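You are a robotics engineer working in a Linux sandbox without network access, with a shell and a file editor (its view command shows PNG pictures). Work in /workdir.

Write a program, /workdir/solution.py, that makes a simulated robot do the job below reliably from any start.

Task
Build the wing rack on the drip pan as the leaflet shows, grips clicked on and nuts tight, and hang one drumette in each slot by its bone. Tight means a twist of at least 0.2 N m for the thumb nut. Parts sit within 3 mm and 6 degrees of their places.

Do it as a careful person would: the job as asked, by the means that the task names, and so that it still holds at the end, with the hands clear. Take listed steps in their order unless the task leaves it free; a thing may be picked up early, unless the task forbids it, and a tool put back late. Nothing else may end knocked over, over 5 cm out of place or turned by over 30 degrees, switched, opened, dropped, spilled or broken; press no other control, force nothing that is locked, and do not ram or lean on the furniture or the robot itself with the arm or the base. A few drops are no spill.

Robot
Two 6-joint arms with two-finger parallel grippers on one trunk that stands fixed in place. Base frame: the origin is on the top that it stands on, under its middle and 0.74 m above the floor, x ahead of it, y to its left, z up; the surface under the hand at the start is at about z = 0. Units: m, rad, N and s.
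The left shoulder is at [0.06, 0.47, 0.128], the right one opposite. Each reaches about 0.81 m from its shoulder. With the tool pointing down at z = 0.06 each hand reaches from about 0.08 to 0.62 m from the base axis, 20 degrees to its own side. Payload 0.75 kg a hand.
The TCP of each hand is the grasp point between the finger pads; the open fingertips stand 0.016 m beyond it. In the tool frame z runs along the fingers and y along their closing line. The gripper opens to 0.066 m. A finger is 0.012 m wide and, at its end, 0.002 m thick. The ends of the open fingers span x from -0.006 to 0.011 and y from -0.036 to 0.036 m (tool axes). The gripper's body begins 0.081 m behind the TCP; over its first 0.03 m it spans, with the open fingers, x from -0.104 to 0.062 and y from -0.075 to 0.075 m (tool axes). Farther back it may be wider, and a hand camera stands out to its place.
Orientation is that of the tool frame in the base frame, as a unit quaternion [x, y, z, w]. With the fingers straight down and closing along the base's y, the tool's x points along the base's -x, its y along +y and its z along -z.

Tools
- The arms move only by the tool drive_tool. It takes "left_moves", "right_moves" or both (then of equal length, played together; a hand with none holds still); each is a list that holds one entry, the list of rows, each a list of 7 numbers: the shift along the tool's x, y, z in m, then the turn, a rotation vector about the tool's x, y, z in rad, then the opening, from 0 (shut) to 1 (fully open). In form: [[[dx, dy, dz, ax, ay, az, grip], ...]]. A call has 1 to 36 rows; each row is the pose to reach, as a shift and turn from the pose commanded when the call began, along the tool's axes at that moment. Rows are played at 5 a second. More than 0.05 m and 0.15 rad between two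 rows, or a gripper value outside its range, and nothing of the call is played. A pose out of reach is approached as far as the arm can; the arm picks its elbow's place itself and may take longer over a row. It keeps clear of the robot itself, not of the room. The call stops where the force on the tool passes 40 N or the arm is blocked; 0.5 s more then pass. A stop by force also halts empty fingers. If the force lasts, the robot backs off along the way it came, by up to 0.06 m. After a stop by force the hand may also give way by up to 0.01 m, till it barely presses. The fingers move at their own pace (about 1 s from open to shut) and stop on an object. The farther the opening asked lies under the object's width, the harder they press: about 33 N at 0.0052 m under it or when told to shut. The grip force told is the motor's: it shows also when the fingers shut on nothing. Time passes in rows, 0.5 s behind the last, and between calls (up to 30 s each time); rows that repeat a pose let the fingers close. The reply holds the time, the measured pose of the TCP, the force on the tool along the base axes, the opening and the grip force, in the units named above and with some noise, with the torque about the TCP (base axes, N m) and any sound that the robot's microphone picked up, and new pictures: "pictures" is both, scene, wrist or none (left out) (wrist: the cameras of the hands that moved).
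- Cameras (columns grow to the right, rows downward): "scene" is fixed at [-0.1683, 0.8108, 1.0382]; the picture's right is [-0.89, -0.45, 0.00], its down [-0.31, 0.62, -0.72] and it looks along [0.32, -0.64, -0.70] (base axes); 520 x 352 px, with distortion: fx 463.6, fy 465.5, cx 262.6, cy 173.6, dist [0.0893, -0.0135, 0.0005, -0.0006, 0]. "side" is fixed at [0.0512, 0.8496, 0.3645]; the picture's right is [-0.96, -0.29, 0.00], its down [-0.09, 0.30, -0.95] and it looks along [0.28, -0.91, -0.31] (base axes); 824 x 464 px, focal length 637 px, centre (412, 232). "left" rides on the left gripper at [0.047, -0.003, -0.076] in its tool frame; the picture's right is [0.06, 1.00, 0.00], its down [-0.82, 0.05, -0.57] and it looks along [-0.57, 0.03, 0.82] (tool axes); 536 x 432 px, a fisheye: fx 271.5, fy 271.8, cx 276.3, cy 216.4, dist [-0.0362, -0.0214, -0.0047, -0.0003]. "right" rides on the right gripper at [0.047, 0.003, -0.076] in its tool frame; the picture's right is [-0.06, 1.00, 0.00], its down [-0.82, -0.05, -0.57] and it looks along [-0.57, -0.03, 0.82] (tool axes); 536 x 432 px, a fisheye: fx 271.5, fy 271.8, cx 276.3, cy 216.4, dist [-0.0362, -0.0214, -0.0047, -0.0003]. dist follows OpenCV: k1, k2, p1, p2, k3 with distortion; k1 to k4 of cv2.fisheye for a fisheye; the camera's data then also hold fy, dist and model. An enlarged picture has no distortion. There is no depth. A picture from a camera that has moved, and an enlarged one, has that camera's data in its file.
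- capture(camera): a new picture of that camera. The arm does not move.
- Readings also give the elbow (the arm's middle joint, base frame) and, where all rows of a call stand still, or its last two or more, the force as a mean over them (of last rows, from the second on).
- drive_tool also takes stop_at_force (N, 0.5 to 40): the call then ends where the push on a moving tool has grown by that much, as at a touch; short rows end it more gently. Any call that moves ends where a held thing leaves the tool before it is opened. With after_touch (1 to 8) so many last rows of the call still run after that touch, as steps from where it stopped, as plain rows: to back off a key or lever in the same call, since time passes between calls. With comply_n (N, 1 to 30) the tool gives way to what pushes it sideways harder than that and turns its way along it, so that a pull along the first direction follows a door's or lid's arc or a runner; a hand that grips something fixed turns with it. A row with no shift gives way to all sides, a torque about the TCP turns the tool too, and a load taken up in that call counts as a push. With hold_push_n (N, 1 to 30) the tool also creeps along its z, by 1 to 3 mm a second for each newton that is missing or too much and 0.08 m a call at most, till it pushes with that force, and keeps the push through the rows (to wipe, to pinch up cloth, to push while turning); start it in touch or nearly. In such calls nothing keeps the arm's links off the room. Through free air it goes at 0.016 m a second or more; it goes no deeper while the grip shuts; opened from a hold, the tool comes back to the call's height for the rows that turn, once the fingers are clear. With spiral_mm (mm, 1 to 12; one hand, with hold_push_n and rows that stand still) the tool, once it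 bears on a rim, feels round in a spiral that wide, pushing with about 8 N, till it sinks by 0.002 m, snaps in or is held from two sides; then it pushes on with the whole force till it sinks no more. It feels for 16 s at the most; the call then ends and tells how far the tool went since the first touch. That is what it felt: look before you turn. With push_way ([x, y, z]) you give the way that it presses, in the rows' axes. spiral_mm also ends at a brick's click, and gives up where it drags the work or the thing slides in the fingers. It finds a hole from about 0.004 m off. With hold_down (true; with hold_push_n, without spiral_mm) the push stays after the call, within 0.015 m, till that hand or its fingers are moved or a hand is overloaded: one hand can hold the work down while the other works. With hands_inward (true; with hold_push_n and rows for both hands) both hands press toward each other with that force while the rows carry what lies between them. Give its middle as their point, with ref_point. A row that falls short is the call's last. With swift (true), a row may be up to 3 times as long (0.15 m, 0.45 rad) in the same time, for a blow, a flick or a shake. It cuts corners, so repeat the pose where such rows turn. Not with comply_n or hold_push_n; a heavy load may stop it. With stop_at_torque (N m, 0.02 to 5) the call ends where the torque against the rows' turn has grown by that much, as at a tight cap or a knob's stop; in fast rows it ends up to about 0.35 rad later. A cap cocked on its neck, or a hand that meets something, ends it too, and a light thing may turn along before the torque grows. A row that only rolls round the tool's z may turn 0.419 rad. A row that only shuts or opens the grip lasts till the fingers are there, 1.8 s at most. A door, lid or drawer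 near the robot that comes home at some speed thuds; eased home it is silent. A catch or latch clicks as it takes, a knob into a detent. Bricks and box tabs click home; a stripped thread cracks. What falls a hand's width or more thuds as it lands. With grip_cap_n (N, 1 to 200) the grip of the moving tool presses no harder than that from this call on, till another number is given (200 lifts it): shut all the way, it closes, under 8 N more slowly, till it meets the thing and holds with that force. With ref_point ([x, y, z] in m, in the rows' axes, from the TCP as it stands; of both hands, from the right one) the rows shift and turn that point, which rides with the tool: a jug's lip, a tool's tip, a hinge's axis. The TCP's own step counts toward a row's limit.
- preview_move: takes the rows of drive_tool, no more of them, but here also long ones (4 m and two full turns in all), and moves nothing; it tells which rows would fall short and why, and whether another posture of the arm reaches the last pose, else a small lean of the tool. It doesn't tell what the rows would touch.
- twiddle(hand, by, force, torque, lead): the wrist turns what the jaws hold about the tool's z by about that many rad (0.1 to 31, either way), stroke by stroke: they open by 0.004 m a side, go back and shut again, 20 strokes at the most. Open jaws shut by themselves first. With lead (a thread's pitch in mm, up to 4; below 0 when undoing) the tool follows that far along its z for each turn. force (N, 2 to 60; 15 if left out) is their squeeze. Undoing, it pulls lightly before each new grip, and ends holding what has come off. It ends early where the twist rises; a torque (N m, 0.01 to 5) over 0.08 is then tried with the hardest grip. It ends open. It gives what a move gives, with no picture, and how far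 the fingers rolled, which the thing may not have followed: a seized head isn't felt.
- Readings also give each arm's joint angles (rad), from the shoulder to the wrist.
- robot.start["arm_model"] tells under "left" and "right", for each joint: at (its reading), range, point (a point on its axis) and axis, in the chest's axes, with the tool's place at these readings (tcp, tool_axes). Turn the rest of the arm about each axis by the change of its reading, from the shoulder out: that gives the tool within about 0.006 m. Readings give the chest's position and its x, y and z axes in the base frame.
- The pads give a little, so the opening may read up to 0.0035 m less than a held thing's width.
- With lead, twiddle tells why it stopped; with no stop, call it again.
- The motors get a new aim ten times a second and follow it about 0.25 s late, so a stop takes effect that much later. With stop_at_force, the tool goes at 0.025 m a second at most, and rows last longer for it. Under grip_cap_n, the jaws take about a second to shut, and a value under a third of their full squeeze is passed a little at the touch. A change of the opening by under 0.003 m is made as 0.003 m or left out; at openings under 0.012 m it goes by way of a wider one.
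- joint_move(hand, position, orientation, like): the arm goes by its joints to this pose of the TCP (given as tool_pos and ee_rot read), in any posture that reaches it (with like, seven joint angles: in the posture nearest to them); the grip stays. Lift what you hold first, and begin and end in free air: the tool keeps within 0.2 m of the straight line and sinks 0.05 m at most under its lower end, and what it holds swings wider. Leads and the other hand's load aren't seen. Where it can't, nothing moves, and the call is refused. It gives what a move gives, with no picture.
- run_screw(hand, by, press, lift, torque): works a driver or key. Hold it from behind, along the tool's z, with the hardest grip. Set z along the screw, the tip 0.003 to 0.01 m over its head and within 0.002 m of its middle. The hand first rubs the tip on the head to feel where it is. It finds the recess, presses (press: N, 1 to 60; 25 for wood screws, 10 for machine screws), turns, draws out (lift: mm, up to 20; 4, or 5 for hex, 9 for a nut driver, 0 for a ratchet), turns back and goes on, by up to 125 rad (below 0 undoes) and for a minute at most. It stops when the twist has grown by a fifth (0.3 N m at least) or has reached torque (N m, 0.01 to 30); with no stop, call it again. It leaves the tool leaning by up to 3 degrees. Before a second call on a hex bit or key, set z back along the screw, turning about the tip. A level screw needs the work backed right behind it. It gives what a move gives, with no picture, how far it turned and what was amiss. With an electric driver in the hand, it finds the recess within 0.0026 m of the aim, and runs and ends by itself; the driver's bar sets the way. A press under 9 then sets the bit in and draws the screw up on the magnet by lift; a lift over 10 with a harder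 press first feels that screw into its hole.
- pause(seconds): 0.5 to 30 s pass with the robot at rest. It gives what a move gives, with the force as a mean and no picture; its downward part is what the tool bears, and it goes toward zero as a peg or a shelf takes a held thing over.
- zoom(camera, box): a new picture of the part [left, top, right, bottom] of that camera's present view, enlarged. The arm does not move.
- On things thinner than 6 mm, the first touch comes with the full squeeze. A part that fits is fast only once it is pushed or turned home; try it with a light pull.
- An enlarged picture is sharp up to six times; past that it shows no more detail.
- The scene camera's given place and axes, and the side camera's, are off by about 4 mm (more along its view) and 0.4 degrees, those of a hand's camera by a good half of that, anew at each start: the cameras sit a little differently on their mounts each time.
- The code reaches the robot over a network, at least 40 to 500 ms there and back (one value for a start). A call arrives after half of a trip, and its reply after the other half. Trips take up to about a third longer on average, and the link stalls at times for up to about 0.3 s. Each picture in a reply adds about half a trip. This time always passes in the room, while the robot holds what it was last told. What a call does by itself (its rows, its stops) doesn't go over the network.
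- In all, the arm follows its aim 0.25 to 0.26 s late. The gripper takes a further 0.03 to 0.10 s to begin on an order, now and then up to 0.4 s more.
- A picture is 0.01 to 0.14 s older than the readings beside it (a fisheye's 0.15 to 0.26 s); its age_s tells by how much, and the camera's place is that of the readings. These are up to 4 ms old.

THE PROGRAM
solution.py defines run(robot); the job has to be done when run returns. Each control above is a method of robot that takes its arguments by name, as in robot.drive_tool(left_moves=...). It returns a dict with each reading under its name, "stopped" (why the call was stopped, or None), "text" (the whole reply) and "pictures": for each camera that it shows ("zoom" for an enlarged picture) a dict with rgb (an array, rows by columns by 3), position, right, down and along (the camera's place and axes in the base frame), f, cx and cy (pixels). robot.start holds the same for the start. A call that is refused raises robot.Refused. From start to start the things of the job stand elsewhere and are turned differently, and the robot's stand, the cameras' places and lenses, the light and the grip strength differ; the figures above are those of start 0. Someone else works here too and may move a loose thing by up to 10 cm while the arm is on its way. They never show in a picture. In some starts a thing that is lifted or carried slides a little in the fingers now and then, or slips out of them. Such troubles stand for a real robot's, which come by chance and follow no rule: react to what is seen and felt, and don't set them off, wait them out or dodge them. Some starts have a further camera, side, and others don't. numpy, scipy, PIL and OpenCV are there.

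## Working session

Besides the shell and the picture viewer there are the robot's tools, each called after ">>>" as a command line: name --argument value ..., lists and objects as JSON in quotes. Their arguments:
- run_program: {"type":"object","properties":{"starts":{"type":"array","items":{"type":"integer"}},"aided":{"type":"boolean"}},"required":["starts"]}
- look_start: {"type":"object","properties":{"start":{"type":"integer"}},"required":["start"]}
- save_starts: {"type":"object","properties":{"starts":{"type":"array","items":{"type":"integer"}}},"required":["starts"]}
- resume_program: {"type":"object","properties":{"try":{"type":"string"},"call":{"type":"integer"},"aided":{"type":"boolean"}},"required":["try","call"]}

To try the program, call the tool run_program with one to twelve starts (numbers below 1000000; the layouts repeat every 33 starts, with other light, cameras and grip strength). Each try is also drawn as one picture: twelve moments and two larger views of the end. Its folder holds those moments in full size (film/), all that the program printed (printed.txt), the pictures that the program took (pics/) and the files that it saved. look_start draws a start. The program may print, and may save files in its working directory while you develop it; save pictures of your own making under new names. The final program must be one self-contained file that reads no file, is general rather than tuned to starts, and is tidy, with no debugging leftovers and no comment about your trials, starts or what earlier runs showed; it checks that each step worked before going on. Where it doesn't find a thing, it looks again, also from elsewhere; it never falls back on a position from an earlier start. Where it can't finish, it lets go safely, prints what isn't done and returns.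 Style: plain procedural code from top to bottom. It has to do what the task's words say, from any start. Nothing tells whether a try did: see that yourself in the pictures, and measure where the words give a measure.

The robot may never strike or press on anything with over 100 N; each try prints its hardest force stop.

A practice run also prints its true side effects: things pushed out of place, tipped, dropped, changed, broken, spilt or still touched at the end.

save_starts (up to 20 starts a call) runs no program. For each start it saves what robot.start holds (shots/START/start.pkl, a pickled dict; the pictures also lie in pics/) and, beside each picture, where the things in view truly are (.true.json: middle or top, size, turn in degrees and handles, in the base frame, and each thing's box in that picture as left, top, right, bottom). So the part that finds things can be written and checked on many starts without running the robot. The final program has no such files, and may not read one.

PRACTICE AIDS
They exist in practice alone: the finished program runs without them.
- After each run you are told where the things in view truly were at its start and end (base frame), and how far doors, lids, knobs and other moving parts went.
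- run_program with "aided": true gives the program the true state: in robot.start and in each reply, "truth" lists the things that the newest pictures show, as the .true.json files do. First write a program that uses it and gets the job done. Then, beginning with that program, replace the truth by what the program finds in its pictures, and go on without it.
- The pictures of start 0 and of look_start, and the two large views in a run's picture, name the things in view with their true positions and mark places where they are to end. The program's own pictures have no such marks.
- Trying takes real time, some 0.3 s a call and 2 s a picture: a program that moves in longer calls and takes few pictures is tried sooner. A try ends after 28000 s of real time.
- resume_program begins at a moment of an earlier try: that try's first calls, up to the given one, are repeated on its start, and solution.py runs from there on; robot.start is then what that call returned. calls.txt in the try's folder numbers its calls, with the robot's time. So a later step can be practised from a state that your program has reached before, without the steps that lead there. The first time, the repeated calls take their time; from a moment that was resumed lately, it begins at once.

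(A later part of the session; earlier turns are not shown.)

View /workdir/v/a.png

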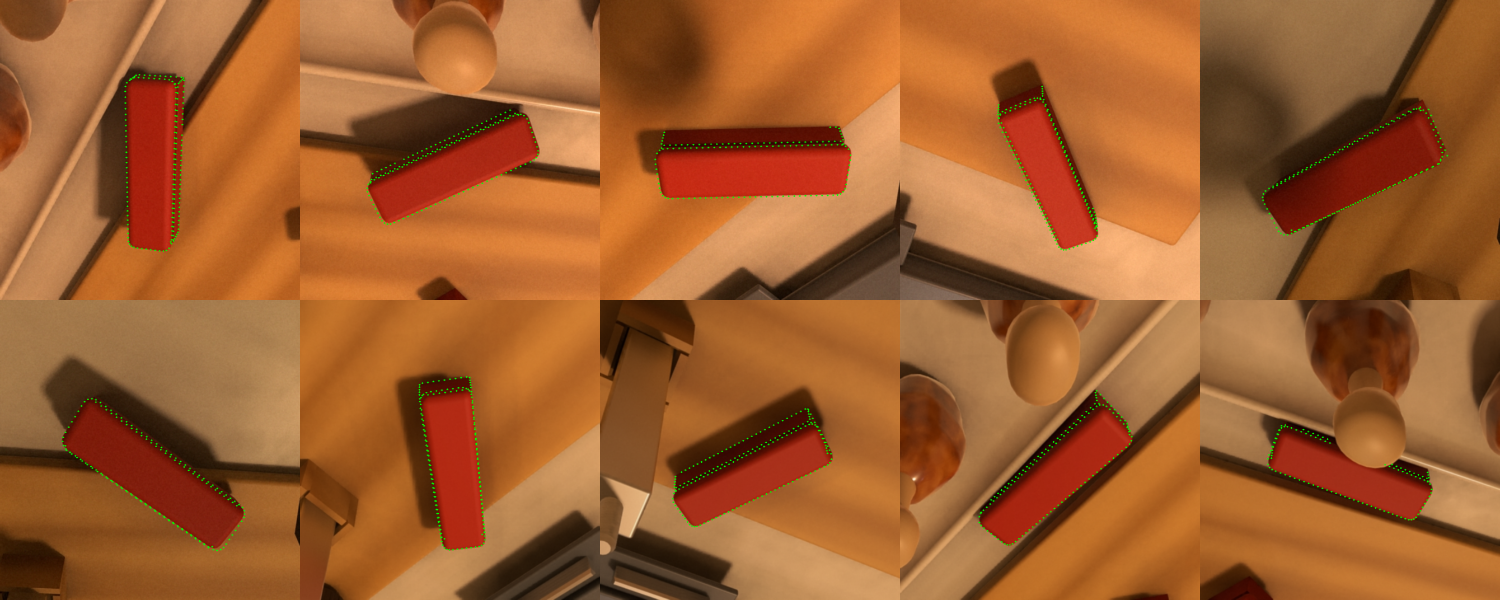

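```bash
cd /workdir && wc -l src/*.py && cat src/10_base.py src/20_shapes.py
```

```text
   322 src/10_base.py
   231 src/20_shapes.py
   266 src/30_vision.py
   302 src/40_motion.py
    23 src/45_setup.py
   374 src/50_find.py
   405 src/60_handle.py
   276 src/70_job.py
    63 src/80_main.py
   108 src/90_dev.py
  2370 total
from functools import lru_cache
from itertools import product

import cv2
import numpy as np
from scipy.spatial import ConvexHull
from scipy.spatial.transform import Rotation

MM = 0.001
DEG = np.pi / 180
UP = np.array([0.0, 0.0, 1.0])
HANDS = ("left", "right")
ALL_ROUND = range(0, 360, 30)
PAD = np.array([0.0, 0.0, 0.006])   # the point in the tool frame about which a held thing may pivot
RANDOM = np.random.default_rng(0)

LINK = {}     # the robot and its latest readings
ARM = {}      # per hand: joint model, calibration, what it was told last
BELIEF = {}   # all estimated poses and offsets, with their joint covariance
THINGS = []   # the estimates that stand for things on the table
FIXTURES = []  # (pose, shape) of what never moves


# ---------------------------------------------------------------- geometry

def unit(v):
    v = np.asarray(v, float)
    return v / (np.linalg.norm(v, axis=-1, keepdims=True) + 1e-12)


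def norm(v):
    return float(np.linalg.norm(v))


def skew(v):
    return np.array([[0, -v[2], v[1]], [v[2], 0, -v[0]], [-v[1], v[0], 0.0]])


def turn(vector):
    return cv2.Rodrigues(np.asarray(vector, float))[0]


def turn_vector(rot):
    return Rotation.from_matrix(rot).as_rotvec()


def spin(angle):
    return turn([0, 0, angle])


def wrap(angle, period=2 * np.pi):
    return (angle + period / 2) % period - period / 2


def ramp(value, zero, one):
    return np.clip((value - zero) / (one - zero), 0, 1)


def bearing(v):
    return float(np.arctan2(v[1], v[0]))


def flat(v):
    return np.array([v[0], v[1], 0.0])


def turn_onto(a, b):
    """The rotation vector of the shortest turn from direction a to direction b."""
    axis = np.cross(a, b)
    return unit(axis) * np.arctan2(norm(axis), np.dot(a, b))


def orthonormal(rot):
    u, _, vt = np.linalg.svd(rot)
    return u @ vt


def compose(a, b):
    return a[0] + a[1] @ b[0], a[1] @ b[1]


def inverse(a):
    return -a[1].T @ a[0], a[1].T


def turned_by(pose, yaw):
    return pose[0], pose[1] @ spin(yaw)


def raised(pose, height):
    return pose[0] + height * UP, pose[1]


def tilt_of(rot):
    return float(np.arccos(np.clip(rot[2, 2], -1, 1)))


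def tilted(toward, tilt):
    return spin(toward) @ turn([0, tilt, 0])


def pointing_down(yaw, pitch=0.0):
    """Tool axes. At yaw 0 the camera side faces -x; a positive pitch swings the fingers away from it."""
    return spin(yaw) @ np.diag([-1.0, 1.0, -1.0]) @ turn([0, -pitch, 0])


def yaw_and_lean(rot):
    lean = turn_onto(-UP, rot[:, 2])
    return bearing(-(turn(-lean) @ rot)[:, 0]), lean


# ---------------------------------------------------------------- kinematics

JOINTS = [0, 1, 3, 4, 5, 6]
WRIST_TO_TCP = 0.2
UPPER_ARM, FOREARM, WRIST_REACH = 0.306, 0.3, 0.599
ELBOW_ROOM = 0.07   # how far outward of its shoulder an elbow may swing: a wall may stand there


def forward(hand, q):
    """Tool position and axes, and each joint's axis and a point on it."""
    model = ARM[hand]["model"]
    rot, shift, axes, points = np.eye(3), np.zeros(3), [], []
    for axis, point, change in zip(model["axis"], model["point"], q - model["at"]):
        axes.append(rot @ axis)
        points.append(rot @ point + shift)
        step = turn(axis * change)
        shift = shift + rot @ (point - step @ point)
        rot = rot @ step
    return rot @ model["tcp"] + shift, rot @ model["rot"], np.array(axes), np.array(points)


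def jacobian(axes, points, about):
    return np.vstack([np.cross(axes, about - points).T, axes.T])


def solve_joints(hand, pose, q):
    for _ in range(40):
        pos, rot, axes, points = forward(hand, q)
        error = np.r_[pose[0] - pos, turn_vector(pose[1] @ rot.T)]
        if np.abs(error).max() < 2e-6:
            break
        jac = jacobian(axes, points, pos)
        step = np.linalg.solve(jac.T @ jac + 1e-6 * np.eye(6), jac.T @ error)
        q = q + step * min(1.0, 0.3 / (np.abs(step).max() + 1e-12))
    return q


def read_pose(hand):
    reading = LINK["reading"]
    return np.array(reading[hand + "_tool_pos"]), Rotation.from_quat(reading[hand + "_ee_rot"]).as_matrix()


def read_joints(hand):
    return solve_joints(hand, read_pose(hand), np.array(LINK["reading"][hand + "_joint angles"])[JOINTS])


def opening(hand):
    return LINK["reading"][hand + "_grip_width"]


def tool_pose(hand):
    """Where the tool truly is, by the readings and the calibration."""
    return forward(hand, read_joints(hand) + ARM[hand]["offsets"]["value"])[:2]


def other(hand):
    return HANDS[hand == "left"]


def side_of(hand):
    return 1 if hand == "left" else -1


def shoulder(hand):
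    return ARM[hand]["model"]["point"][1]


def wrist_of(hand, pose):
    return pose[0] - WRIST_TO_TCP * pose[1][:, 2] - shoulder(hand)


def reach_limits(hand, wrist):
    """The least and greatest level distance from the shoulder for a wrist at this height and bearing."""
    back = min(ELBOW_ROOM / max(-side_of(hand) * unit(flat(wrist))[1], 1e-6), 0.16)
    least = np.sqrt(max(FOREARM ** 2 - (wrist[2] - np.sqrt(UPPER_ARM ** 2 - back ** 2)) ** 2, 0)) - back
    return max(least, 0.125), np.sqrt(max(WRIST_REACH ** 2 - wrist[2] ** 2, 0.02))


def spare_reach(hand, pose):
    wrist = wrist_of(hand, pose)
    least, greatest = reach_limits(hand, wrist)
    return min(norm(wrist[:2]) - least, greatest - norm(wrist[:2]))


def within_reach(hand, pose):
    """The pose, shifted toward or away from the shoulder if the arm needs that."""
    wrist = wrist_of(hand, pose)
    return pose[0] - flat(wrist) + np.clip(norm(wrist[:2]), *reach_limits(hand, wrist)) * unit(flat(wrist)), pose[1]


def roll_of(hand, pose):
    """About how far the wrist has to roll for this pose."""
    return wrap(yaw_and_lean(pose[1])[0] - bearing(wrist_of(hand, pose)))


def bend_of(hand, pose):
    """The angle between forearm and tool at this pose."""
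    wrist = wrist_of(hand, pose)
    span = norm(wrist)
    slope = np.arcsin(wrist[2] / span) - np.arccos(min((FOREARM ** 2 + span ** 2 - UPPER_ARM ** 2) / (2 * FOREARM * span), 1))
    return np.arccos(np.clip((np.cos(slope) * unit(flat(wrist)) + np.sin(slope) * UP) @ pose[1][:, 2], -1, 1))


def can_reach(hand, pose):
    return spare_reach(hand, pose) >= 0 and abs(roll_of(hand, pose)) < 160 * DEG and 20 * DEG < bend_of(hand, pose) < 121 * DEG


# ---------------------------------------------------------------- cameras

def camera_pose(picture):
    axes = np.column_stack([picture["right"], picture["down"], picture["along"]])
    return np.array(picture["position"], float), orthonormal(axes)


def to_pixels(lens, points):
    """Points in the camera's axes to pixels."""
    x, y, z = points[..., 0], points[..., 1], points[..., 2]
    if lens.get("model") == "fisheye":
        radius = np.hypot(x, y) + 1e-9
        angle = np.minimum(np.arctan2(radius, z), 1.35)
        k, square = lens["dist"], angle * angle
        scale = angle * (1 + square * (k[0] + square * (k[1] + square * (k[2] + square * k[3])))) / radius
    else:
        scale = 1 / np.maximum(z, 1e-4)
    return np.stack([lens["f"] * x * scale + lens["cx"], lens.get("fy", lens["f"]) * y * scale + lens["cy"]], -1)


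def to_rays(lens, pixels):
    pixels = np.asarray(pixels, float)
    a = (pixels[..., 0] - lens["cx"]) / lens["f"]
    b = (pixels[..., 1] - lens["cy"]) / lens.get("fy", lens["f"])
    if lens.get("model") != "fisheye":
        return unit(np.stack([a, b, np.ones_like(a)], -1))
    bent, k = np.hypot(a, b) + 1e-9, lens["dist"]
    angle = bent
    for _ in range(10):
        square = np.minimum(angle, 1.35) ** 2
        angle = bent / (1 + square * (k[0] + square * (k[1] + square * (k[2] + square * k[3]))))
    return np.stack([a / bent * np.sin(angle), b / bent * np.sin(angle), np.cos(angle)], -1)


# ---------------------------------------------------------------- what is believed

def new_estimate(sigma, **fields):
    size, count = len(BELIEF["cov"]), len(sigma)
    BELIEF["cov"] = np.pad(BELIEF["cov"], (0, count))
    estimate = dict(fields, index=np.arange(size, size + count))
    BELIEF["estimates"].append(estimate)
    forget(estimate, sigma)
    return estimate


def twists_of(pos, rot):
    """How small changes of a pose, given along the axes rot, move things in the base frame."""
    return np.block([[rot, skew(pos) @ rot], [np.zeros((3, 3)), rot]])


def forget(estimate, sigma, pivot=(0, 0, 0)):
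    """Cut an estimate loose from all others and give it this uncertainty, its turns being about the pivot."""
    index, cov, root = estimate["index"], BELIEF["cov"], twists_of(pivot, np.eye(3)) * sigma
    cov[index, :] = cov[:, index] = 0
    cov[np.ix_(index, index)] = root @ root.T


def loosen(estimate, sigma):
    index = estimate["index"]
    BELIEF["cov"][index, index] += np.square(sigma)


def nudged(value, step):
    if isinstance(value, tuple):
        return value[0] + step[:3], turn(step[3:]) @ value[1]
    return value + step


def spread(xy, z=0.2, yaw=0.0, lean=0.1):
    """Standard deviations of a pose, given in mm and degrees."""
    x, y = np.broadcast_to(xy, 2)
    return np.array([x * MM, y * MM, z * MM, lean * DEG, lean * DEG, max(yaw, 0.01) * DEG])


def new_thing(name, shape):
    THINGS.append(new_estimate(spread(1), name=name, shape=shape, value=None, hand=None, seat=None, plan=None,
                               tried=[], home=None, width=0.0, inspected=False, lost=False, clicked=False, pushed=False))


def named(name):
    return [thing for thing in THINGS if thing["name"] == name]


def set_thing(thing, pose, sigma, hand=None):
    """Say where a thing is: in the base frame or, with hand, in that tool's frame."""
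    thing["value"], thing["hand"] = (np.array(pose[0], float), pose[1]), hand
    forget(thing, sigma, PAD - pose[0] if hand else flat(pose[1] @ thing["shape"]["middle"]))


def pose_of(thing):
    return compose(tool_pose(thing["hand"]), thing["value"]) if thing["hand"] else thing["value"]


def spot_on(thing, x=0.0, y=0.0, z=0.0):
    pos, rot = pose_of(thing)
    return pos + rot @ [x, y, z]


def middle_of(thing):
    return spot_on(thing, *thing["shape"]["middle"])


def heading(thing):
    return bearing(pose_of(thing)[1][:, 0])
# ---------------------------------------------------------------- shapes of the parts
# A shape is a table of edge points and a list of convex solids. Sizes are written in mm.
# Each edge point lies between two faces, its side and its cap; its cue tells how the colour
# changes from the cap outward.

POINT, ALONG, SIDE, CAP, CUE = (slice(k, k + 3) for k in range(0, 15, 3))
RADIUS, KIND, FINE = 15, 16, 17
SHARP, SMOOTH, MARKED = 0, 1, 2   # cue only as an outline; shows only as an outline; cue from any side
ANY, DARKER, BRIGHTER = (0, 0, 0), (-0.4, -0.4, -0.2), (0.4, 0.4, 0.2)
WARMER, GREENER, LESS_RED = (1.6, 0, -1.0), (0, 0.8, 0.2), (-1.0, 1.0, 0)


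def edge_points(points, side, cap, cue=ANY, radius=0.0, kind=SHARP, fine=False):
    side, cap = (unit(np.broadcast_to(normal, np.shape(points))) for normal in (side, cap))
    rest = np.tile([*cue, radius * MM, kind, fine], (len(points), 1))
    return np.hstack([(points - radius * (side + cap)) * MM, unit(np.cross(cap, side)), side, cap, rest])


def line(a, b, side, cap, step, **style):
    a, b = np.array(a, float), np.array(b, float)
    count = max(1, round(norm(b - a) / step))
    return edge_points(a + (np.arange(count)[:, None] + 0.5) / count * (b - a), side, cap, **style)


def outward_and_up(pair, outward):
    return pair[0] * outward + pair[1] * UP


def loop(corners, z, step, side=(1, 0), cap=(0, 1), closed=True, **style):
    """A level polygon, counterclockwise; side and cap are given as (outward, upward)."""
    corners = np.c_[corners, np.full(len(corners), z)]
    pairs = list(zip(corners, np.roll(corners, -1, 0)))[:None if closed else -1]
    return np.vstack([line(a, b, *(outward_and_up(face, unit(np.cross(b - a, UP))) for face in (side, cap)),
                           step, **style) for a, b in pairs])


def circle(r, z, count, side=(1, 0), cap=(0, 1), **style):
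    angles = (np.arange(count) + 0.5) / count * 2 * np.pi
    outward = np.c_[np.cos(angles), np.sin(angles), np.zeros(count)]
    return edge_points(r * outward + z * UP, outward_and_up(side, outward), outward_and_up(cap, outward), **style)


def rectangle(x, y, corner=0.0):
    signs = ((1, -1), (1, 1), (-1, 1), (-1, -1))
    arcs = np.linspace(-np.pi / 2, 0, 5 if corner else 1)
    return [(sx * (x - corner) + corner * np.cos(a + k * np.pi / 2), sy * (y - corner) + corner * np.sin(a + k * np.pi / 2))
            for k, (sx, sy) in enumerate(signs) for a in arcs]


def prism(corners, *heights):
    return np.array([(x, y, z) for x, y in corners for z in heights], float)


def lathe(profile, count=32):
    angles = np.arange(count) / count * 2 * np.pi
    return np.array([(r * np.cos(a), r * np.sin(a), z) for r, z in profile for a in angles])


def body_edges(points, step, sharp=True, **style):
    """The edges of the convex body round these points."""
    hull, rows = ConvexHull(points), []
    for face, others in enumerate(hull.neighbors):
        for other in others[others > face]:
            side, cap = hull.equations[face, :3], hull.equations[other, :3]
            if side @ cap < 0.99999:
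                a, b = points[np.intersect1d(hull.simplices[face], hull.simplices[other])]
                rows.append(line(a, b, side, cap, step, kind=SHARP if sharp and side @ cap < 0.5 else SMOOTH, **style))
    return np.vstack(rows)


def shifted(edges, shift=(0, 0, 0), angle=0.0):
    edges = edges.copy()
    edges[:, :12] = (edges[:, :12].reshape(-1, 4, 3) @ spin(angle).T).reshape(-1, 12)
    edges[:, POINT] += np.array(shift) * MM
    return edges


def both_ends(edges):
    edges = np.vstack(edges)
    return np.vstack([edges, shifted(edges, angle=np.pi)])


def make_shape(edges, bodies=()):
    """bulk holds a few points all over the shape, for judging clearances; corners its outermost ones."""
    edges = np.vstack(edges)
    bodies = [np.array(body) * MM for body in bodies]
    solids = [np.unique(ConvexHull(body).equations.round(7), axis=0) for body in bodies]
    balls = [(body.mean(0), np.linalg.norm(body - body.mean(0), axis=1).max() + MM) for body in bodies]
    points = np.vstack(bodies + [edges[:, POINT]])
    bulk = points[np.unique((points / (5 * MM)).round(), axis=0, return_index=True)[1]]
    return dict(edges=edges, solids=solids, balls=balls, bulk=bulk, size=np.linalg.norm(bulk, axis=1).max(),
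                corners=points[ConvexHull(points).vertices], middle=bulk[:, 2].mean() * UP)


def lowest_of(pose, shape):
    return pose[0][2] + (shape["corners"] @ pose[1][2]).min()


def resting(shape, rot, point):
    """The pose in which a shape, turned so, rests on this point's level with its middle over it."""
    return point - flat(rot @ shape["middle"]) - lowest_of((np.zeros(3), rot), shape) * UP, rot


def square(half):
    return rectangle(half, half)


def box(x, y, z):
    return np.array([(a, b, c) for a in x for b in y for c in z], float)


SOCKET_X, SOCKET_TOP, RIB_Y, RIB_TOP, TAB_TOP, RING_TOP, PAN_FLOOR = 136.0, 38.0, 98.0, 26.5, 15.6, 12.3, 4.0
GRIP_HEIGHT, CUP_HEIGHT, SHOULDER, STUD_TOP, NUT_HEIGHT = 18.0, 28.0, 106.0, 124.0, 17.0
PLATE_TOP, HANDLE_TOP, SLOT_PITCH, SLOT_END, SLOT_SEAT, PLATE_EDGE = 4.0, 20.0, 42.0, 24.0, 29.7, 51.0
KNOB_FOOT, KNOB_TOP, KNUCKLE = 67.5, 84.0, 68.3   # a drumette hangs on the plate at the height of its KNUCKLE
PLATE_FOOT, RACK_TOP = PAN_FLOOR + SHOULDER, PAN_FLOOR + SHOULDER + PLATE_TOP
INWARD, SLOPE_IN, UNDERSIDE = (-1, 0), (-1, 1), (0, -1)


def pan_shape():
    hole = dict(cue=DARKER, kind=MARKED, fine=True)
    socket = np.vstack([loop(square(12.45), SOCKET_TOP, 3), loop(square(9.86), SOCKET_TOP, 3, SLOPE_IN, fine=True),
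                        loop(square(8.3), SOCKET_TOP - 2.4, 3, INWARD, SLOPE_IN, **hole)])
    tab = loop([(36, 88), (36, 108), (-36, 108), (-36, 88)], TAB_TOP, 4, closed=False, cue=WARMER, radius=0.5, kind=SMOOTH)
    rib = np.vstack([loop(rectangle(24, 1), RIB_TOP, 4, (1, 1), fine=True),
                     loop(rectangle(24, 2), RIB_TOP - 1.5, 4, (1, 0), (1, 1), **hole)])
    edges = [loop(rectangle(154.6, 84.5, 14), 19.7, 6, cue=WARMER, radius=1, kind=SMOOTH),
             both_ends([shifted(socket, (SOCKET_X, 0, 0)), tab, shifted(rib, (0, RIB_Y, 0))]),
             circle(28.1, RING_TOP, 40, cue=DARKER, kind=MARKED), circle(25, RING_TOP, 40, SLOPE_IN, fine=True),
             circle(23.5, RING_TOP - 1.5, 40, INWARD, SLOPE_IN, **hole)]
    bodies = [prism(square(12.45), 0, SOCKET_TOP - 3) + (SOCKET_X, 0, 0), box((-35, 35), (84, 107), (12, TAB_TOP - 0.5))]
    return make_shape(edges, [body * (side, side, 1) for body in bodies for side in (1, -1)])


def grip_shape():
    body, cap, seam, rounded = rectangle(31, 9), rectangle(33, 9, 3.3), 10.5, dict(radius=3.1, kind=SMOOTH)
    corners = [line((x, y, 0), (x, y, seam), (x, 0, 0), (0, y, 0), 2, cue=LESS_RED) for x, y in body]
    return make_shape([loop(cap, GRIP_HEIGHT, 2, cue=LESS_RED, **rounded), loop(cap, seam, 2, cap=UNDERSIDE, **rounded),
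                       loop(body, seam, 2), loop(body, 0, 2, cap=UNDERSIDE, cue=LESS_RED), *corners],
                      [prism(rectangle(32, 8), seam + 1, GRIP_HEIGHT - 1), prism(body, 0, seam)])


def flanks(body, step, **style):
    """The outline of a round body's side."""
    edges = body_edges(body, step, **style)
    return edges[edges[:, KIND] == SMOOTH]


def cup_shape():
    wall = lathe([(22.5, 0), (22.5, CUP_HEIGHT)], 48)
    return make_shape([circle(22.5, CUP_HEIGHT, 60), circle(19.55, CUP_HEIGHT, 60, INWARD),
                       circle(22.5, 0, 60, cap=UNDERSIDE), flanks(wall, 3)], [wall])


def post_shape():
    shaft, stud = prism(square(8), 0, SHOULDER), lathe([(3, SHOULDER + 1), (3, STUD_TOP - 1), (2.1, STUD_TOP)], 16)
    corner = line([8, 8, 2], [8, 8, SHOULDER - 2], [1, 0, 0], [0, 1, 0], 3, radius=0.3, kind=SMOOTH)
    return make_shape([loop(square(8), SHOULDER, 1.5), loop(square(8), 0, 1.5, cap=UNDERSIDE),
                       body_edges(stud, 1.5, sharp=False), circle(2.1, STUD_TOP, 16, (1, 1), fine=True)]
                      + [shifted(corner, angle=k * np.pi / 2) for k in range(4)], [shaft, stud])


def nut_shape():
    head, collar = lathe([(13.1, 5.5), (13.1, NUT_HEIGHT)], 24), lathe([(7, 0), (7, 5.5)], 16)
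    hole = dict(cue=DARKER, kind=MARKED, fine=True)
    return make_shape([circle(13.1, NUT_HEIGHT, 48, cue=BRIGHTER), circle(13.1, 5.5, 48, cap=UNDERSIDE, cue=BRIGHTER),
                       flanks(head, 2, cue=BRIGHTER), circle(7, 0, 24, cap=UNDERSIDE), flanks(collar, 2),
                       circle(3.1, NUT_HEIGHT, 20, INWARD, **hole), circle(3.4, 0, 20, INWARD, UNDERSIDE, **hole)],
                      [head, collar])


def plate_shape():
    end, edge, mouth = 149, PLATE_EDGE, PLATE_EDGE - 7
    corners, teeth = [(end, SLOT_END), (end, mouth), (end - 5, edge)], [end]
    for x in (2.5 - np.arange(6)) * SLOT_PITCH:
        corners += [(x + 10.9, edge), (x + 5.9, mouth), (x + 5.9, SLOT_END),
                    (x - 5.9, SLOT_END), (x - 5.9, mouth), (x - 10.9, edge)]
        teeth += [x + 5.9, x - 5.9]
    corners += [(5 - end, edge), (-end, mouth), (-end, -SLOT_END)]
    hole = shifted(circle(4, PLATE_TOP, 20, INWARD, cue=DARKER, kind=MARKED), (SOCKET_X, 0, 0))
    bodies = [prism(rectangle(59.3, 2.4), 0, HANDLE_TOP), prism(rectangle(end, SLOT_END), 0, PLATE_TOP - 1)]
    bodies += [box(pair, (2 - edge, edge - 2), (0, PLATE_TOP - 1)) for pair in np.reshape(teeth + [-end], (-1, 2))]
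    return make_shape([both_ends([loop(corners, PLATE_TOP, 4, closed=False), hole]),
                       loop(rectangle(59.3, 2.4), HANDLE_TOP, 3.3)], bodies)


def drumette_shape(yaw=None):
    """Meat and knuckle are oval, their long axis at this yaw; without one, round."""
    def oval(rings, count):
        sizes = [((a + b) / 2, (a + b) / 2, z) if yaw is None else (a, b, z) for a, b, z in rings]
        return np.vstack([lathe([(1, 1)], count) * size for size in sizes]) @ spin(yaw or 0).T

    meat = oval([(10, 9.5, 0), (15.1, 13.7, 4.2), (17.2, 16, 10), (18.1, 16.8, 20), (16.1, 14.4, 31.5), (11.7, 11, 40.6), (6, 5.6, 48)], 20)
    knob = oval([(4.5, 4.5, KNOB_FOOT), (8.2, 8.3, 69.3), (9, 8.4, 71.3), (10, 8.2, 75), (9.4, 7.7, 80), (6.7, 5.5, 83.2), (2.5, 2, KNOB_TOP)], 24)
    neck = lathe([(4.7, 48), (4.3, KNOB_FOOT)], 16)
    return make_shape([body_edges(meat, 5, sharp=False, cue=GREENER), body_edges(neck, 2.5, sharp=False),
                       body_edges(knob, 1.5, sharp=False)], [meat, neck, knob])


def leaflet_shape():
    """The leaflet on its stand: its outline, its darkest drawing, and the walls behind and beside it."""
    face = np.vstack([loop(rectangle(152.5, 211), 0, 12, cue=DARKER),
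                      shifted(loop(rectangle(27.5, 49.5, 4), 0, 4, cue=BRIGHTER, kind=MARKED), (-107, -98.5, 0))])
    face = shifted(face, (152.5, 0, 0))
    face[:, :12] = (face[:, :12].reshape(-1, 4, 3) @ turn([0, -60 * DEG, 0]).T).reshape(-1, 12)
    stand = np.array([(x, y, z) for x, z in ((0, -3), (153, 262), (200, 262), (200, -3)) for y in (-211, 211)], float)
    return make_shape([shifted(face, (0, 0, 3))], [stand, box((200, 300), (-800, 800), (0, 700)), box((-700, 300), (-790, -690), (0, 700))])


def plain_shape(*bodies):
    """Something that only stands in the way."""
    return make_shape([body_edges(body, 12) for body in bodies], bodies)


@lru_cache(maxsize=None)
def fingers_shape(width):
    """Both fingers in the tool frame, at an opening in whole mm."""
    sections = ((16, (-2.1, 8), 1.5), (-38, (-19, 19), 25), (-60, (-27, 24), 32), (-81, (-22, 26), 36))
    finger = np.vstack([box(xs, (0, thickness), [z]) for z, xs, thickness in sections])
    knuckle = box((0, 26), (5, 30), (-46, -81))
    return plain_shape(*((body + (0, width / 2, 0)) * (1, side, 1) for body in (finger, knuckle) for side in (1, -1)))


HAND_BODY = plain_shape(box((-32, 26), (-76, 76), (-74, -110)), box((-105, -25), (-25, 25), (-90, -150)),
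                        box((20, 63), (-9, 9), (-65, -98)), lathe([(30, -110), (46, -140), (46, -230)], 8))
SHAPES = dict(pan=pan_shape(), grip=grip_shape(), cup=cup_shape(), post=post_shape(), plate=plate_shape(),
              nut=nut_shape(), drumette=drumette_shape(), leaflet=leaflet_shape(),
              board=plain_shape(box((-234, 66), (-54, 54), (-8, 0)), *(prism(square(13), 0, 20) + (x, 0, 0) for x in (-44, 44))),
              rest=plain_shape(box((-150, 150), (-54, 54), (-20, -1))), tray=plain_shape(prism(rectangle(109, 70, 15), 0, 11)))
OVAL_DRUMETTES = [drumette_shape(yaw * DEG) for yaw in range(0, 180, 30)]
PAN_BULK = plain_shape(box((-155, 155), (-85, 85), (0, 20)), box((-36, 36), (-108, 108), (12, 33)))
```

```bash
cd /workdir && cat src/40_motion.py src/45_setup.py
```

```text
# ---------------------------------------------------------------- moving an arm
# Poses are true poses. Each is turned into the command that makes the soft, sticky joints stop there.

STIFFNESS = np.array([43.0, 265, 227, 10, 37, 10.4])           # N m per rad
SAG = np.array([0, 3.0, 3.0, 15, 12, 0]) * 1e-3                # rad per N m of the arm's own weight
PLAY = np.array([3.2, 10.5, 6.5, 1.2, 1.2, 5.0]) * 1e-3         # rad lost to friction
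FULL_OPENING = 0.066


class Trouble(Exception):
    """A step did not work; it may be tried again."""


def lose(thing):
    """Mark a thing as one that has to be searched for. Returns the trouble to raise."""
    thing.update(lost=True, seat=None)
    return Trouble(f"a {thing['name']} is not where it was")


def call(control, **arguments):
    try:
        reply = getattr(LINK["robot"], control)(**arguments)
    except LINK["robot"].Refused as refusal:
        raise Trouble(f"{control} was refused: {refusal}") from refusal
    if "left_tool_pos" in reply:
        LINK["reading"] = reply
    for grip in named("grip"):
        grip["clicked"] |= bool(grip["hand"]) and "snap" in str(reply.get("heard"))
    return reply


def held_by(hand):
    return next((thing for thing in THINGS if thing["hand"] == hand), None)


def aim_of(hand):
    """The true pose that the hand was last sent to."""
    return forward(hand, ARM[hand]["joints"] + ARM[hand]["offsets"]["value"])[:2]


def slipped_out(hand):
    thing = held_by(hand)
    return thing is not None and opening(hand) < 0.5 * thing["width"]


def command_for(hand, push=None):
    """The pose to command for the wanted joint angles, pushing with this force."""
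    arm = ARM[hand]
    push = arm["push"] if push is None else push
    pos, rot, axes, points = forward(hand, arm["joints"] + arm["offsets"]["value"])
    wrist = pos - WRIST_TO_TCP * rot[:, 2]
    weights = ((1, 7.8, 0.3 * points[1] + 0.7 * points[2]), (2, 7.2, 0.37 * points[2] + 0.63 * wrist),
               (4, 7.0, wrist + 0.09 * rot[:, 2]))
    torque = sum(weight * jacobian(axes, points, at)[2] * (np.arange(6) <= last) for last, weight, at in weights)
    extra = SAG * torque + PLAY * arm["way"] + arm["bias"] + push @ jacobian(axes, points, pos)[:3] / STIFFNESS
    return forward(hand, arm["joints"] + extra)[:2]


def take_stock(hand):
    """After a call that ended on its own: go on from where the hand is."""
    arm = ARM[hand]
    arm.update(joints=read_joints(hand), command=read_pose(hand), way=np.zeros(6), bias=np.zeros(6),
               push=np.zeros(3), in_step=False)


def get_in_step(hand):
    """Give the command anew in the base frame, since rows only tell changes. The hand must be free."""
    if not ARM[hand]["in_step"]:
        pos, rot = command_for(hand)
        call("joint_move", hand=hand, position=pos.tolist(), orientation=Rotation.from_matrix(rot).as_quat().tolist())
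        ARM[hand].update(command=(pos, rot), in_step=True)


def play(hand, commands, **options):
    arm, rows, last = ARM[hand], [], ARM[hand]["command"]
    for pos, rot in commands:
        shift, twist = pos - last[0], turn_vector(rot @ last[1].T)
        count = int(max(norm(shift) / 0.049, norm(twist) / 0.148)) + 1
        rows += [nudged(last, np.r_[shift, twist] * (k + 1) / count) for k in range(count)]
        last = pos, rot
    for first in range(0, len(rows), 36):
        steps = [compose(inverse(arm["command"]), pose) for pose in rows[first:first + 36]]
        moves = [[*shift.tolist(), *turn_vector(twist).tolist(), arm["grip"]] for shift, twist in steps]
        reply = call("drive_tool", **{hand + "_moves": [moves]}, **options)
        arm["command"] = rows[first:first + 36][-1]
        if reply["stopped"]:
            take_stock(hand)
            raise Trouble(f"the {hand} hand was stopped: {reply['stopped']}")
    (pos, rot), aim = tool_pose(hand), aim_of(hand)
    if norm(pos - aim[0]) > 0.04 or norm(turn_vector(rot @ aim[1].T)) > 0.25:
        take_stock(hand)
        get_in_step(hand)
        raise Trouble(f"the {hand} hand did not get to where it was sent")
    if slipped_out(hand):
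        raise Trouble(f"the {held_by(hand)['name']} slipped out of the fingers")


def follow(hand, poses, rest=0):
    arm, commands = ARM[hand], []
    for pose in poses:
        joints = solve_joints(hand, pose, arm["joints"] + arm["offsets"]["value"]) - arm["offsets"]["value"]
        arm["way"] = np.clip(arm["way"] + (joints - arm["joints"]) / 0.002, -1, 1)
        arm["joints"] = joints
        commands.append(command_for(hand))
    play(hand, commands + commands[-1:] * rest)


def between(hand, start, end, step, ease=False):
    """Poses on the straight way, turning the way round that the wrist can."""
    (yaw, lean), (end_yaw, end_lean) = yaw_and_lean(start[1]), yaw_and_lean(end[1])
    swing = wrap((end_yaw - roll_of(hand, end)) - (yaw - roll_of(hand, start)))
    change = roll_of(hand, end) - roll_of(hand, start) + swing
    angle = np.hypot(change, norm(end_lean - lean))
    count = int(max(norm(end[0] - start[0]) / step, angle / min(0.14, 8 * step))) + 1
    shares = list(np.arange(1, count + 1) / count)
    if ease:
        shares[-1:] = 1 - np.array([0.45, 0.15, 0]) / count
    return [within_reach(hand, (start[0] + share * (end[0] - start[0]),
                                turn(lean + share * (end_lean - lean)) @ pointing_down(yaw + share * change)))
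            for share in shares]


def move(hand, pose, step=0.012, rest=0):
    follow(hand, between(hand, aim_of(hand), pose, step, ease=step > 0.005), rest)


def rise(hand, height, step=0.012):
    move(hand, raised(aim_of(hand), height), step)


def settle(hand, tolerance=1.2 * MM, height=3 * MM, tip=None, roll=0.009):
    """Correct until the tip (a point in the tool frame) is this near its aim.

    The heavy joints stick, so the last millimetres sideways are made up with the wrist.
    """
    arm, tip = ARM[hand], np.zeros(3) if tip is None else tip
    for attempt in range(8):
        joints = read_joints(hand)
        pos, rot, axes, points = forward(hand, joints + arm["offsets"]["value"])
        rates, error = jacobian(axes, points, pos + rot @ tip)[:3], arm["joints"] - joints
        miss = rates @ error
        stretch = jacobian(axes, points, pos - WRIST_TO_TCP * rot[:, 2])[:2, 1:3] @ error[1:3]
        heavy = abs(miss[2]) > height or norm(stretch) > 3 * MM
        step = error * [abs(error[0]) > 0.004, heavy, heavy, 0, 0, abs(error[5]) > roll]
        if abs(miss[2]) < height and norm(miss[:2]) < tolerance and (attempt > 2 or not step.any()):
            break
        arm["way"] = np.where(np.abs(step) > 0.002, np.sign(step), arm["way"])
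        step *= 0.8
        step[3:5] = np.linalg.lstsq(rates[:2, 3:5], (miss - rates @ step)[:2], rcond=0.05)[0]
        step[3:5] *= 0.6 + 0.4 * ramp(norm(step[3:5]), 0.005, 0.015)
        arm["bias"] = np.clip(arm["bias"] + step, -0.025, 0.025)
        play(hand, [command_for(hand)] * 2)
    return miss


def press(hand, force):
    """Build up a downward push from where the hand is aimed, or take it back."""
    start, end = ARM[hand]["push"], -force * UP
    ARM[hand]["push"], rows = end, int(norm(end - start) / 4) + 1
    if norm(end - start):
        play(hand, [command_for(hand, start + min(row / rows, 1) * (end - start)) for row in range(1, rows + 2)])


def set_grip(hand, width, **options):
    ARM[hand]["grip"] = float(np.clip(width / FULL_OPENING, 0, 1))
    play(hand, [ARM[hand]["command"]], **options)


def roll(hand, angle, width, step=0.41, **options):
    """Set the opening, then roll the tool about its own axis. Tells why it was stopped, if it was."""
    arm = ARM[hand]
    arm["grip"] = width / FULL_OPENING
    rows = [[0, 0, 0, 0, 0, float(part), arm["grip"]] for part in np.linspace(0, angle, int(abs(angle) / step) + 2)]
    stopped = call("drive_tool", **{hand + "_moves": [rows]}, **options)["stopped"]
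    sense = np.sign(arm["model"]["axis"][5] @ arm["model"]["rot"][:, 2])
    arm.update(joints=arm["joints"] + [0, 0, 0, 0, 0, sense * angle], command=turned_by(arm["command"], angle))
    if stopped:
        take_stock(hand)
    return stopped


# ---------------------------------------------------------------- keeping clear

def gap_to(points, shape):
    return min((points @ planes[:, :3].T + planes[:, 3]).max(1).min() for planes in shape["solids"])


def surroundings(hand, ignore=(), alone=False):
    """What this hand may run into, as (pose, shape)."""
    found = [(pose_of(thing), thing["shape"]) for thing in THINGS
             if thing["value"] is not None and thing["hand"] != hand and not any(thing is one for one in ignore)]
    return found + FIXTURES + [(tool_pose(other(hand)), shape) for shape in (HAND_BODY, fingers_shape(66)) if not alone]


def least_gap(parts, things, enough=0.03):
    """The least gap between two lists of (pose, shape)."""
    least = enough
    for (pos, rot), shape in parts:
        points = shape["bulk"] @ rot.T + pos
        low, high = points.min(0) - least, points.max(0) + least
        for (at, axes), solid in things:
            if norm(np.clip(at, low, high) - at) < solid["size"]:
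                near = solid["bulk"] @ axes.T + at
                if (near.min(0) < high).all() and (near.max(0) > low).all():
                    least = min(least, gap_to((near - pos) @ rot, shape), gap_to((points - at) @ axes, solid))
    return least


def clearance(pose, width, things, load=None, enough=0.03):
    """The least gap between the hand at this pose, with its load (pose in the hand, shape), and the things."""
    parts = [(pose, HAND_BODY), (pose, fingers_shape(round(width / MM)))]
    return least_gap(parts + ([(compose(pose, load[0]), load[1])] if load else []), things, enough)


def posture_cost(hand, pose, width, lift=0.0):
    """How awkward it is for the arm to stand here, over the bare table, and to rise by lift."""
    tips, body = lowest_of(pose, fingers_shape(round(width / MM))), lowest_of(pose, HAND_BODY)
    if tips < 0.001 or body < 0.008 or not can_reach(hand, pose) or not can_reach(hand, raised(pose, lift)):
        return np.inf
    spare = min(spare_reach(hand, pose), spare_reach(hand, raised(pose, lift)))
    return (3 * ramp(spare, 0.035, 0) ** 2 + (roll_of(hand, pose) / np.pi) ** 2 + (np.arccos(min(-pose[1][2, 2], 1)) / 0.65) ** 2
            + 2 * ramp(tips, 0.004, 0.001) + 2 * ramp(body, 0.025, 0.008))


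def backed_off(pose, distance):
    """The tool pose drawn up so far along the fingers' inner faces."""
    closing = pose[1][:, 1]
    return pose[0] + distance * unit(UP - closing[2] * closing), pose[1]


def crowding_cost(pose, width, things, lift=0.0):
    """How near the hand comes to these things when it stands here and when it rises by lift."""
    poses = pose, backed_off(pose, lift)
    body = least_gap([(one, HAND_BODY) for one in poses], things, 0.02)
    gap = least_gap([(one, fingers_shape(round(width / MM))) for one in poses], things, min(body, 0.006))
    return 4 * ramp(gap, 0.006, 0) ** 2 + 40 * ramp(gap, 0.0005, -0.005) + 4 * ramp(body, 0.02, 0) ** 2


def cheapest(options, further_cost, limit=24.0):
    """The option whose cost is least once the further cost, which is slow to reckon, is added. None if none will do."""
    best = None
    for option in sorted(options, key=lambda option: option["cost"]):
        cost = option["cost"] + further_cost(option) if option["cost"] < limit else limit
        if cost < limit:
            best, limit = dict(option, cost=cost), cost
    return best


def travel(hand, goal, rest=2):
    """Go to a pose in free air, as high over the things as need be."""
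    arm, thing = ARM[hand], held_by(hand)
    start, goal, things = aim_of(hand), within_reach(hand, goal), surroundings(hand)
    load, width = thing and (thing["value"], thing["shape"]), opening(hand)
    hang = start[0][2] - lowest_of(compose(start, load[0]), load[1]) if thing else 0
    lowest = max(hang, 0.02) + (0.11 if norm(flat(goal[0] - start[0])) > 0.08 else 0)
    step, routes = 0.025 if thing else 0.04, []
    ends = [clearance(pose, width, things, load) for pose in (start, goal)]
    for height in lowest + np.arange(0, 0.25, 0.03):
        over = [within_reach(hand, raised(pose, max(0, height - pose[0][2]))) for pose in (start, goal)]
        stops = [start] + [pose for pose, end in zip(over, (start, goal)) if pose[0][2] > end[0][2] + MM] + [goal]
        legs = list(zip(stops, stops[1:]))
        short = max(min(0.025, *(gap + 0.25 * norm(pose[0] - end[0]) for gap, end in zip(ends, (start, goal))))
                    - clearance(pose, width, things, load) for a, b in legs for pose in between(hand, a, b, 0.03))
        routes.append((short, height, legs))
        if short < 4 * MM:
            break
    legs = min(routes, key=lambda route: route[0] + 0.02 * route[1])[2]
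    arm["bias"] = np.zeros(6)
    follow(hand, [pose for a, b in legs for pose in between(hand, a, b, step, ease=True)], rest)
    get_in_step(hand)


def park(hand):
    """Rest the hand beside its own shoulder, out of the other's way."""
    place = np.array([0.3, 0.45 * side_of(hand), 0.27])
    if norm(aim_of(hand)[0] - place) > 0.05:
        travel(hand, (place, pointing_down(0)), rest=0)


# ---------------------------------------------------------------- taking pictures

def viewpoint(hand, point, yaw, distance, pitch, off):
    """The tool pose whose camera sees the point so far off the fingers' direction."""
    rot = pointing_down(yaw, pitch)
    camera = point - distance * rot @ [-np.sin(off), 0, np.cos(off)]
    return camera - rot @ ARM[hand]["mount"]["value"][0], rot


def wide_view(hand):
    return make_view(hand, call("capture", camera=hand)["pictures"][hand])


def close_view(hand, points, margin=12):
    """An enlarged picture of these points, or the whole one if they spread too far."""
    arm = ARM[hand]
    pos, rot = compose(tool_pose(hand), arm["mount"]["value"])
    pixels = to_pixels(arm["lens"], (np.array(points) - pos) @ rot)
    middle, half = (pixels.max(0) + pixels.min(0)) / 2, np.maximum(np.ptp(pixels, axis=0) / 2 + margin, 36)
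    corners = np.clip([middle - half, middle + half], 0, arm["size"])
    if half.max() > 150 or np.ptp(corners, axis=0).min() < 30:
        return wide_view(hand)
    return make_view(hand, call("zoom", camera=hand, box=corners.astype(int).ravel().tolist())["pictures"]["zoom"])
def set_up(robot):
    start = robot.start
    LINK.update(robot=robot, reading=start)
    BELIEF.update(cov=np.zeros((0, 0)), estimates=[])
    THINGS.clear()
    chest, level = np.array(start["chest position"]), np.eye(3)
    for hand in HANDS:
        given, picture = start["arm_model"][hand], start["pictures"][hand]
        model = dict(at=np.array(given["at"])[JOINTS], axis=unit(np.array(given["axis"])[JOINTS]),
                     point=np.array(given["point"])[JOINTS] + chest, tcp=np.array(given["tcp"]) + chest,
                     rot=orthonormal(np.array(given["tool_axes"]).T), range=np.array(given["range"])[JOINTS].T)
        mount = compose(inverse(read_pose(hand)), camera_pose(picture))
        ARM[hand] = dict(model=model, given_mount=mount, grip=1.0, table=[], size=picture["rgb"].shape[1::-1],
                         lens={key: picture[key] for key in ("f", "fy", "cx", "cy", "dist", "model")},
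                         offsets=new_estimate([0.02, 0.015, 0.02, 0.035, 0.04, 0.035], value=np.zeros(6)),
                         mount=new_estimate(spread(2.5, 2.5, 0.3, 0.3), value=mount))
        take_stock(hand)
    for name, count in dict(pan=1, leaflet=1, grip=2, cup=1, post=2, plate=1, nut=2, drumette=12).items():
        for _ in range(count):
            new_thing(name, SHAPES[name])
    pole = plain_shape(lathe([(50, 0), (50, 45), (24, 110)], 12), lathe([(24, 0), (24, 700)], 12))
    base = plain_shape(lathe([(110, 0), (110, 20), (65, 80), (65, 170)], 12))
    FIXTURES[:] = [((np.zeros(3), level), pole)] + [((flat(shoulder(hand)), level), base) for hand in HANDS]
```

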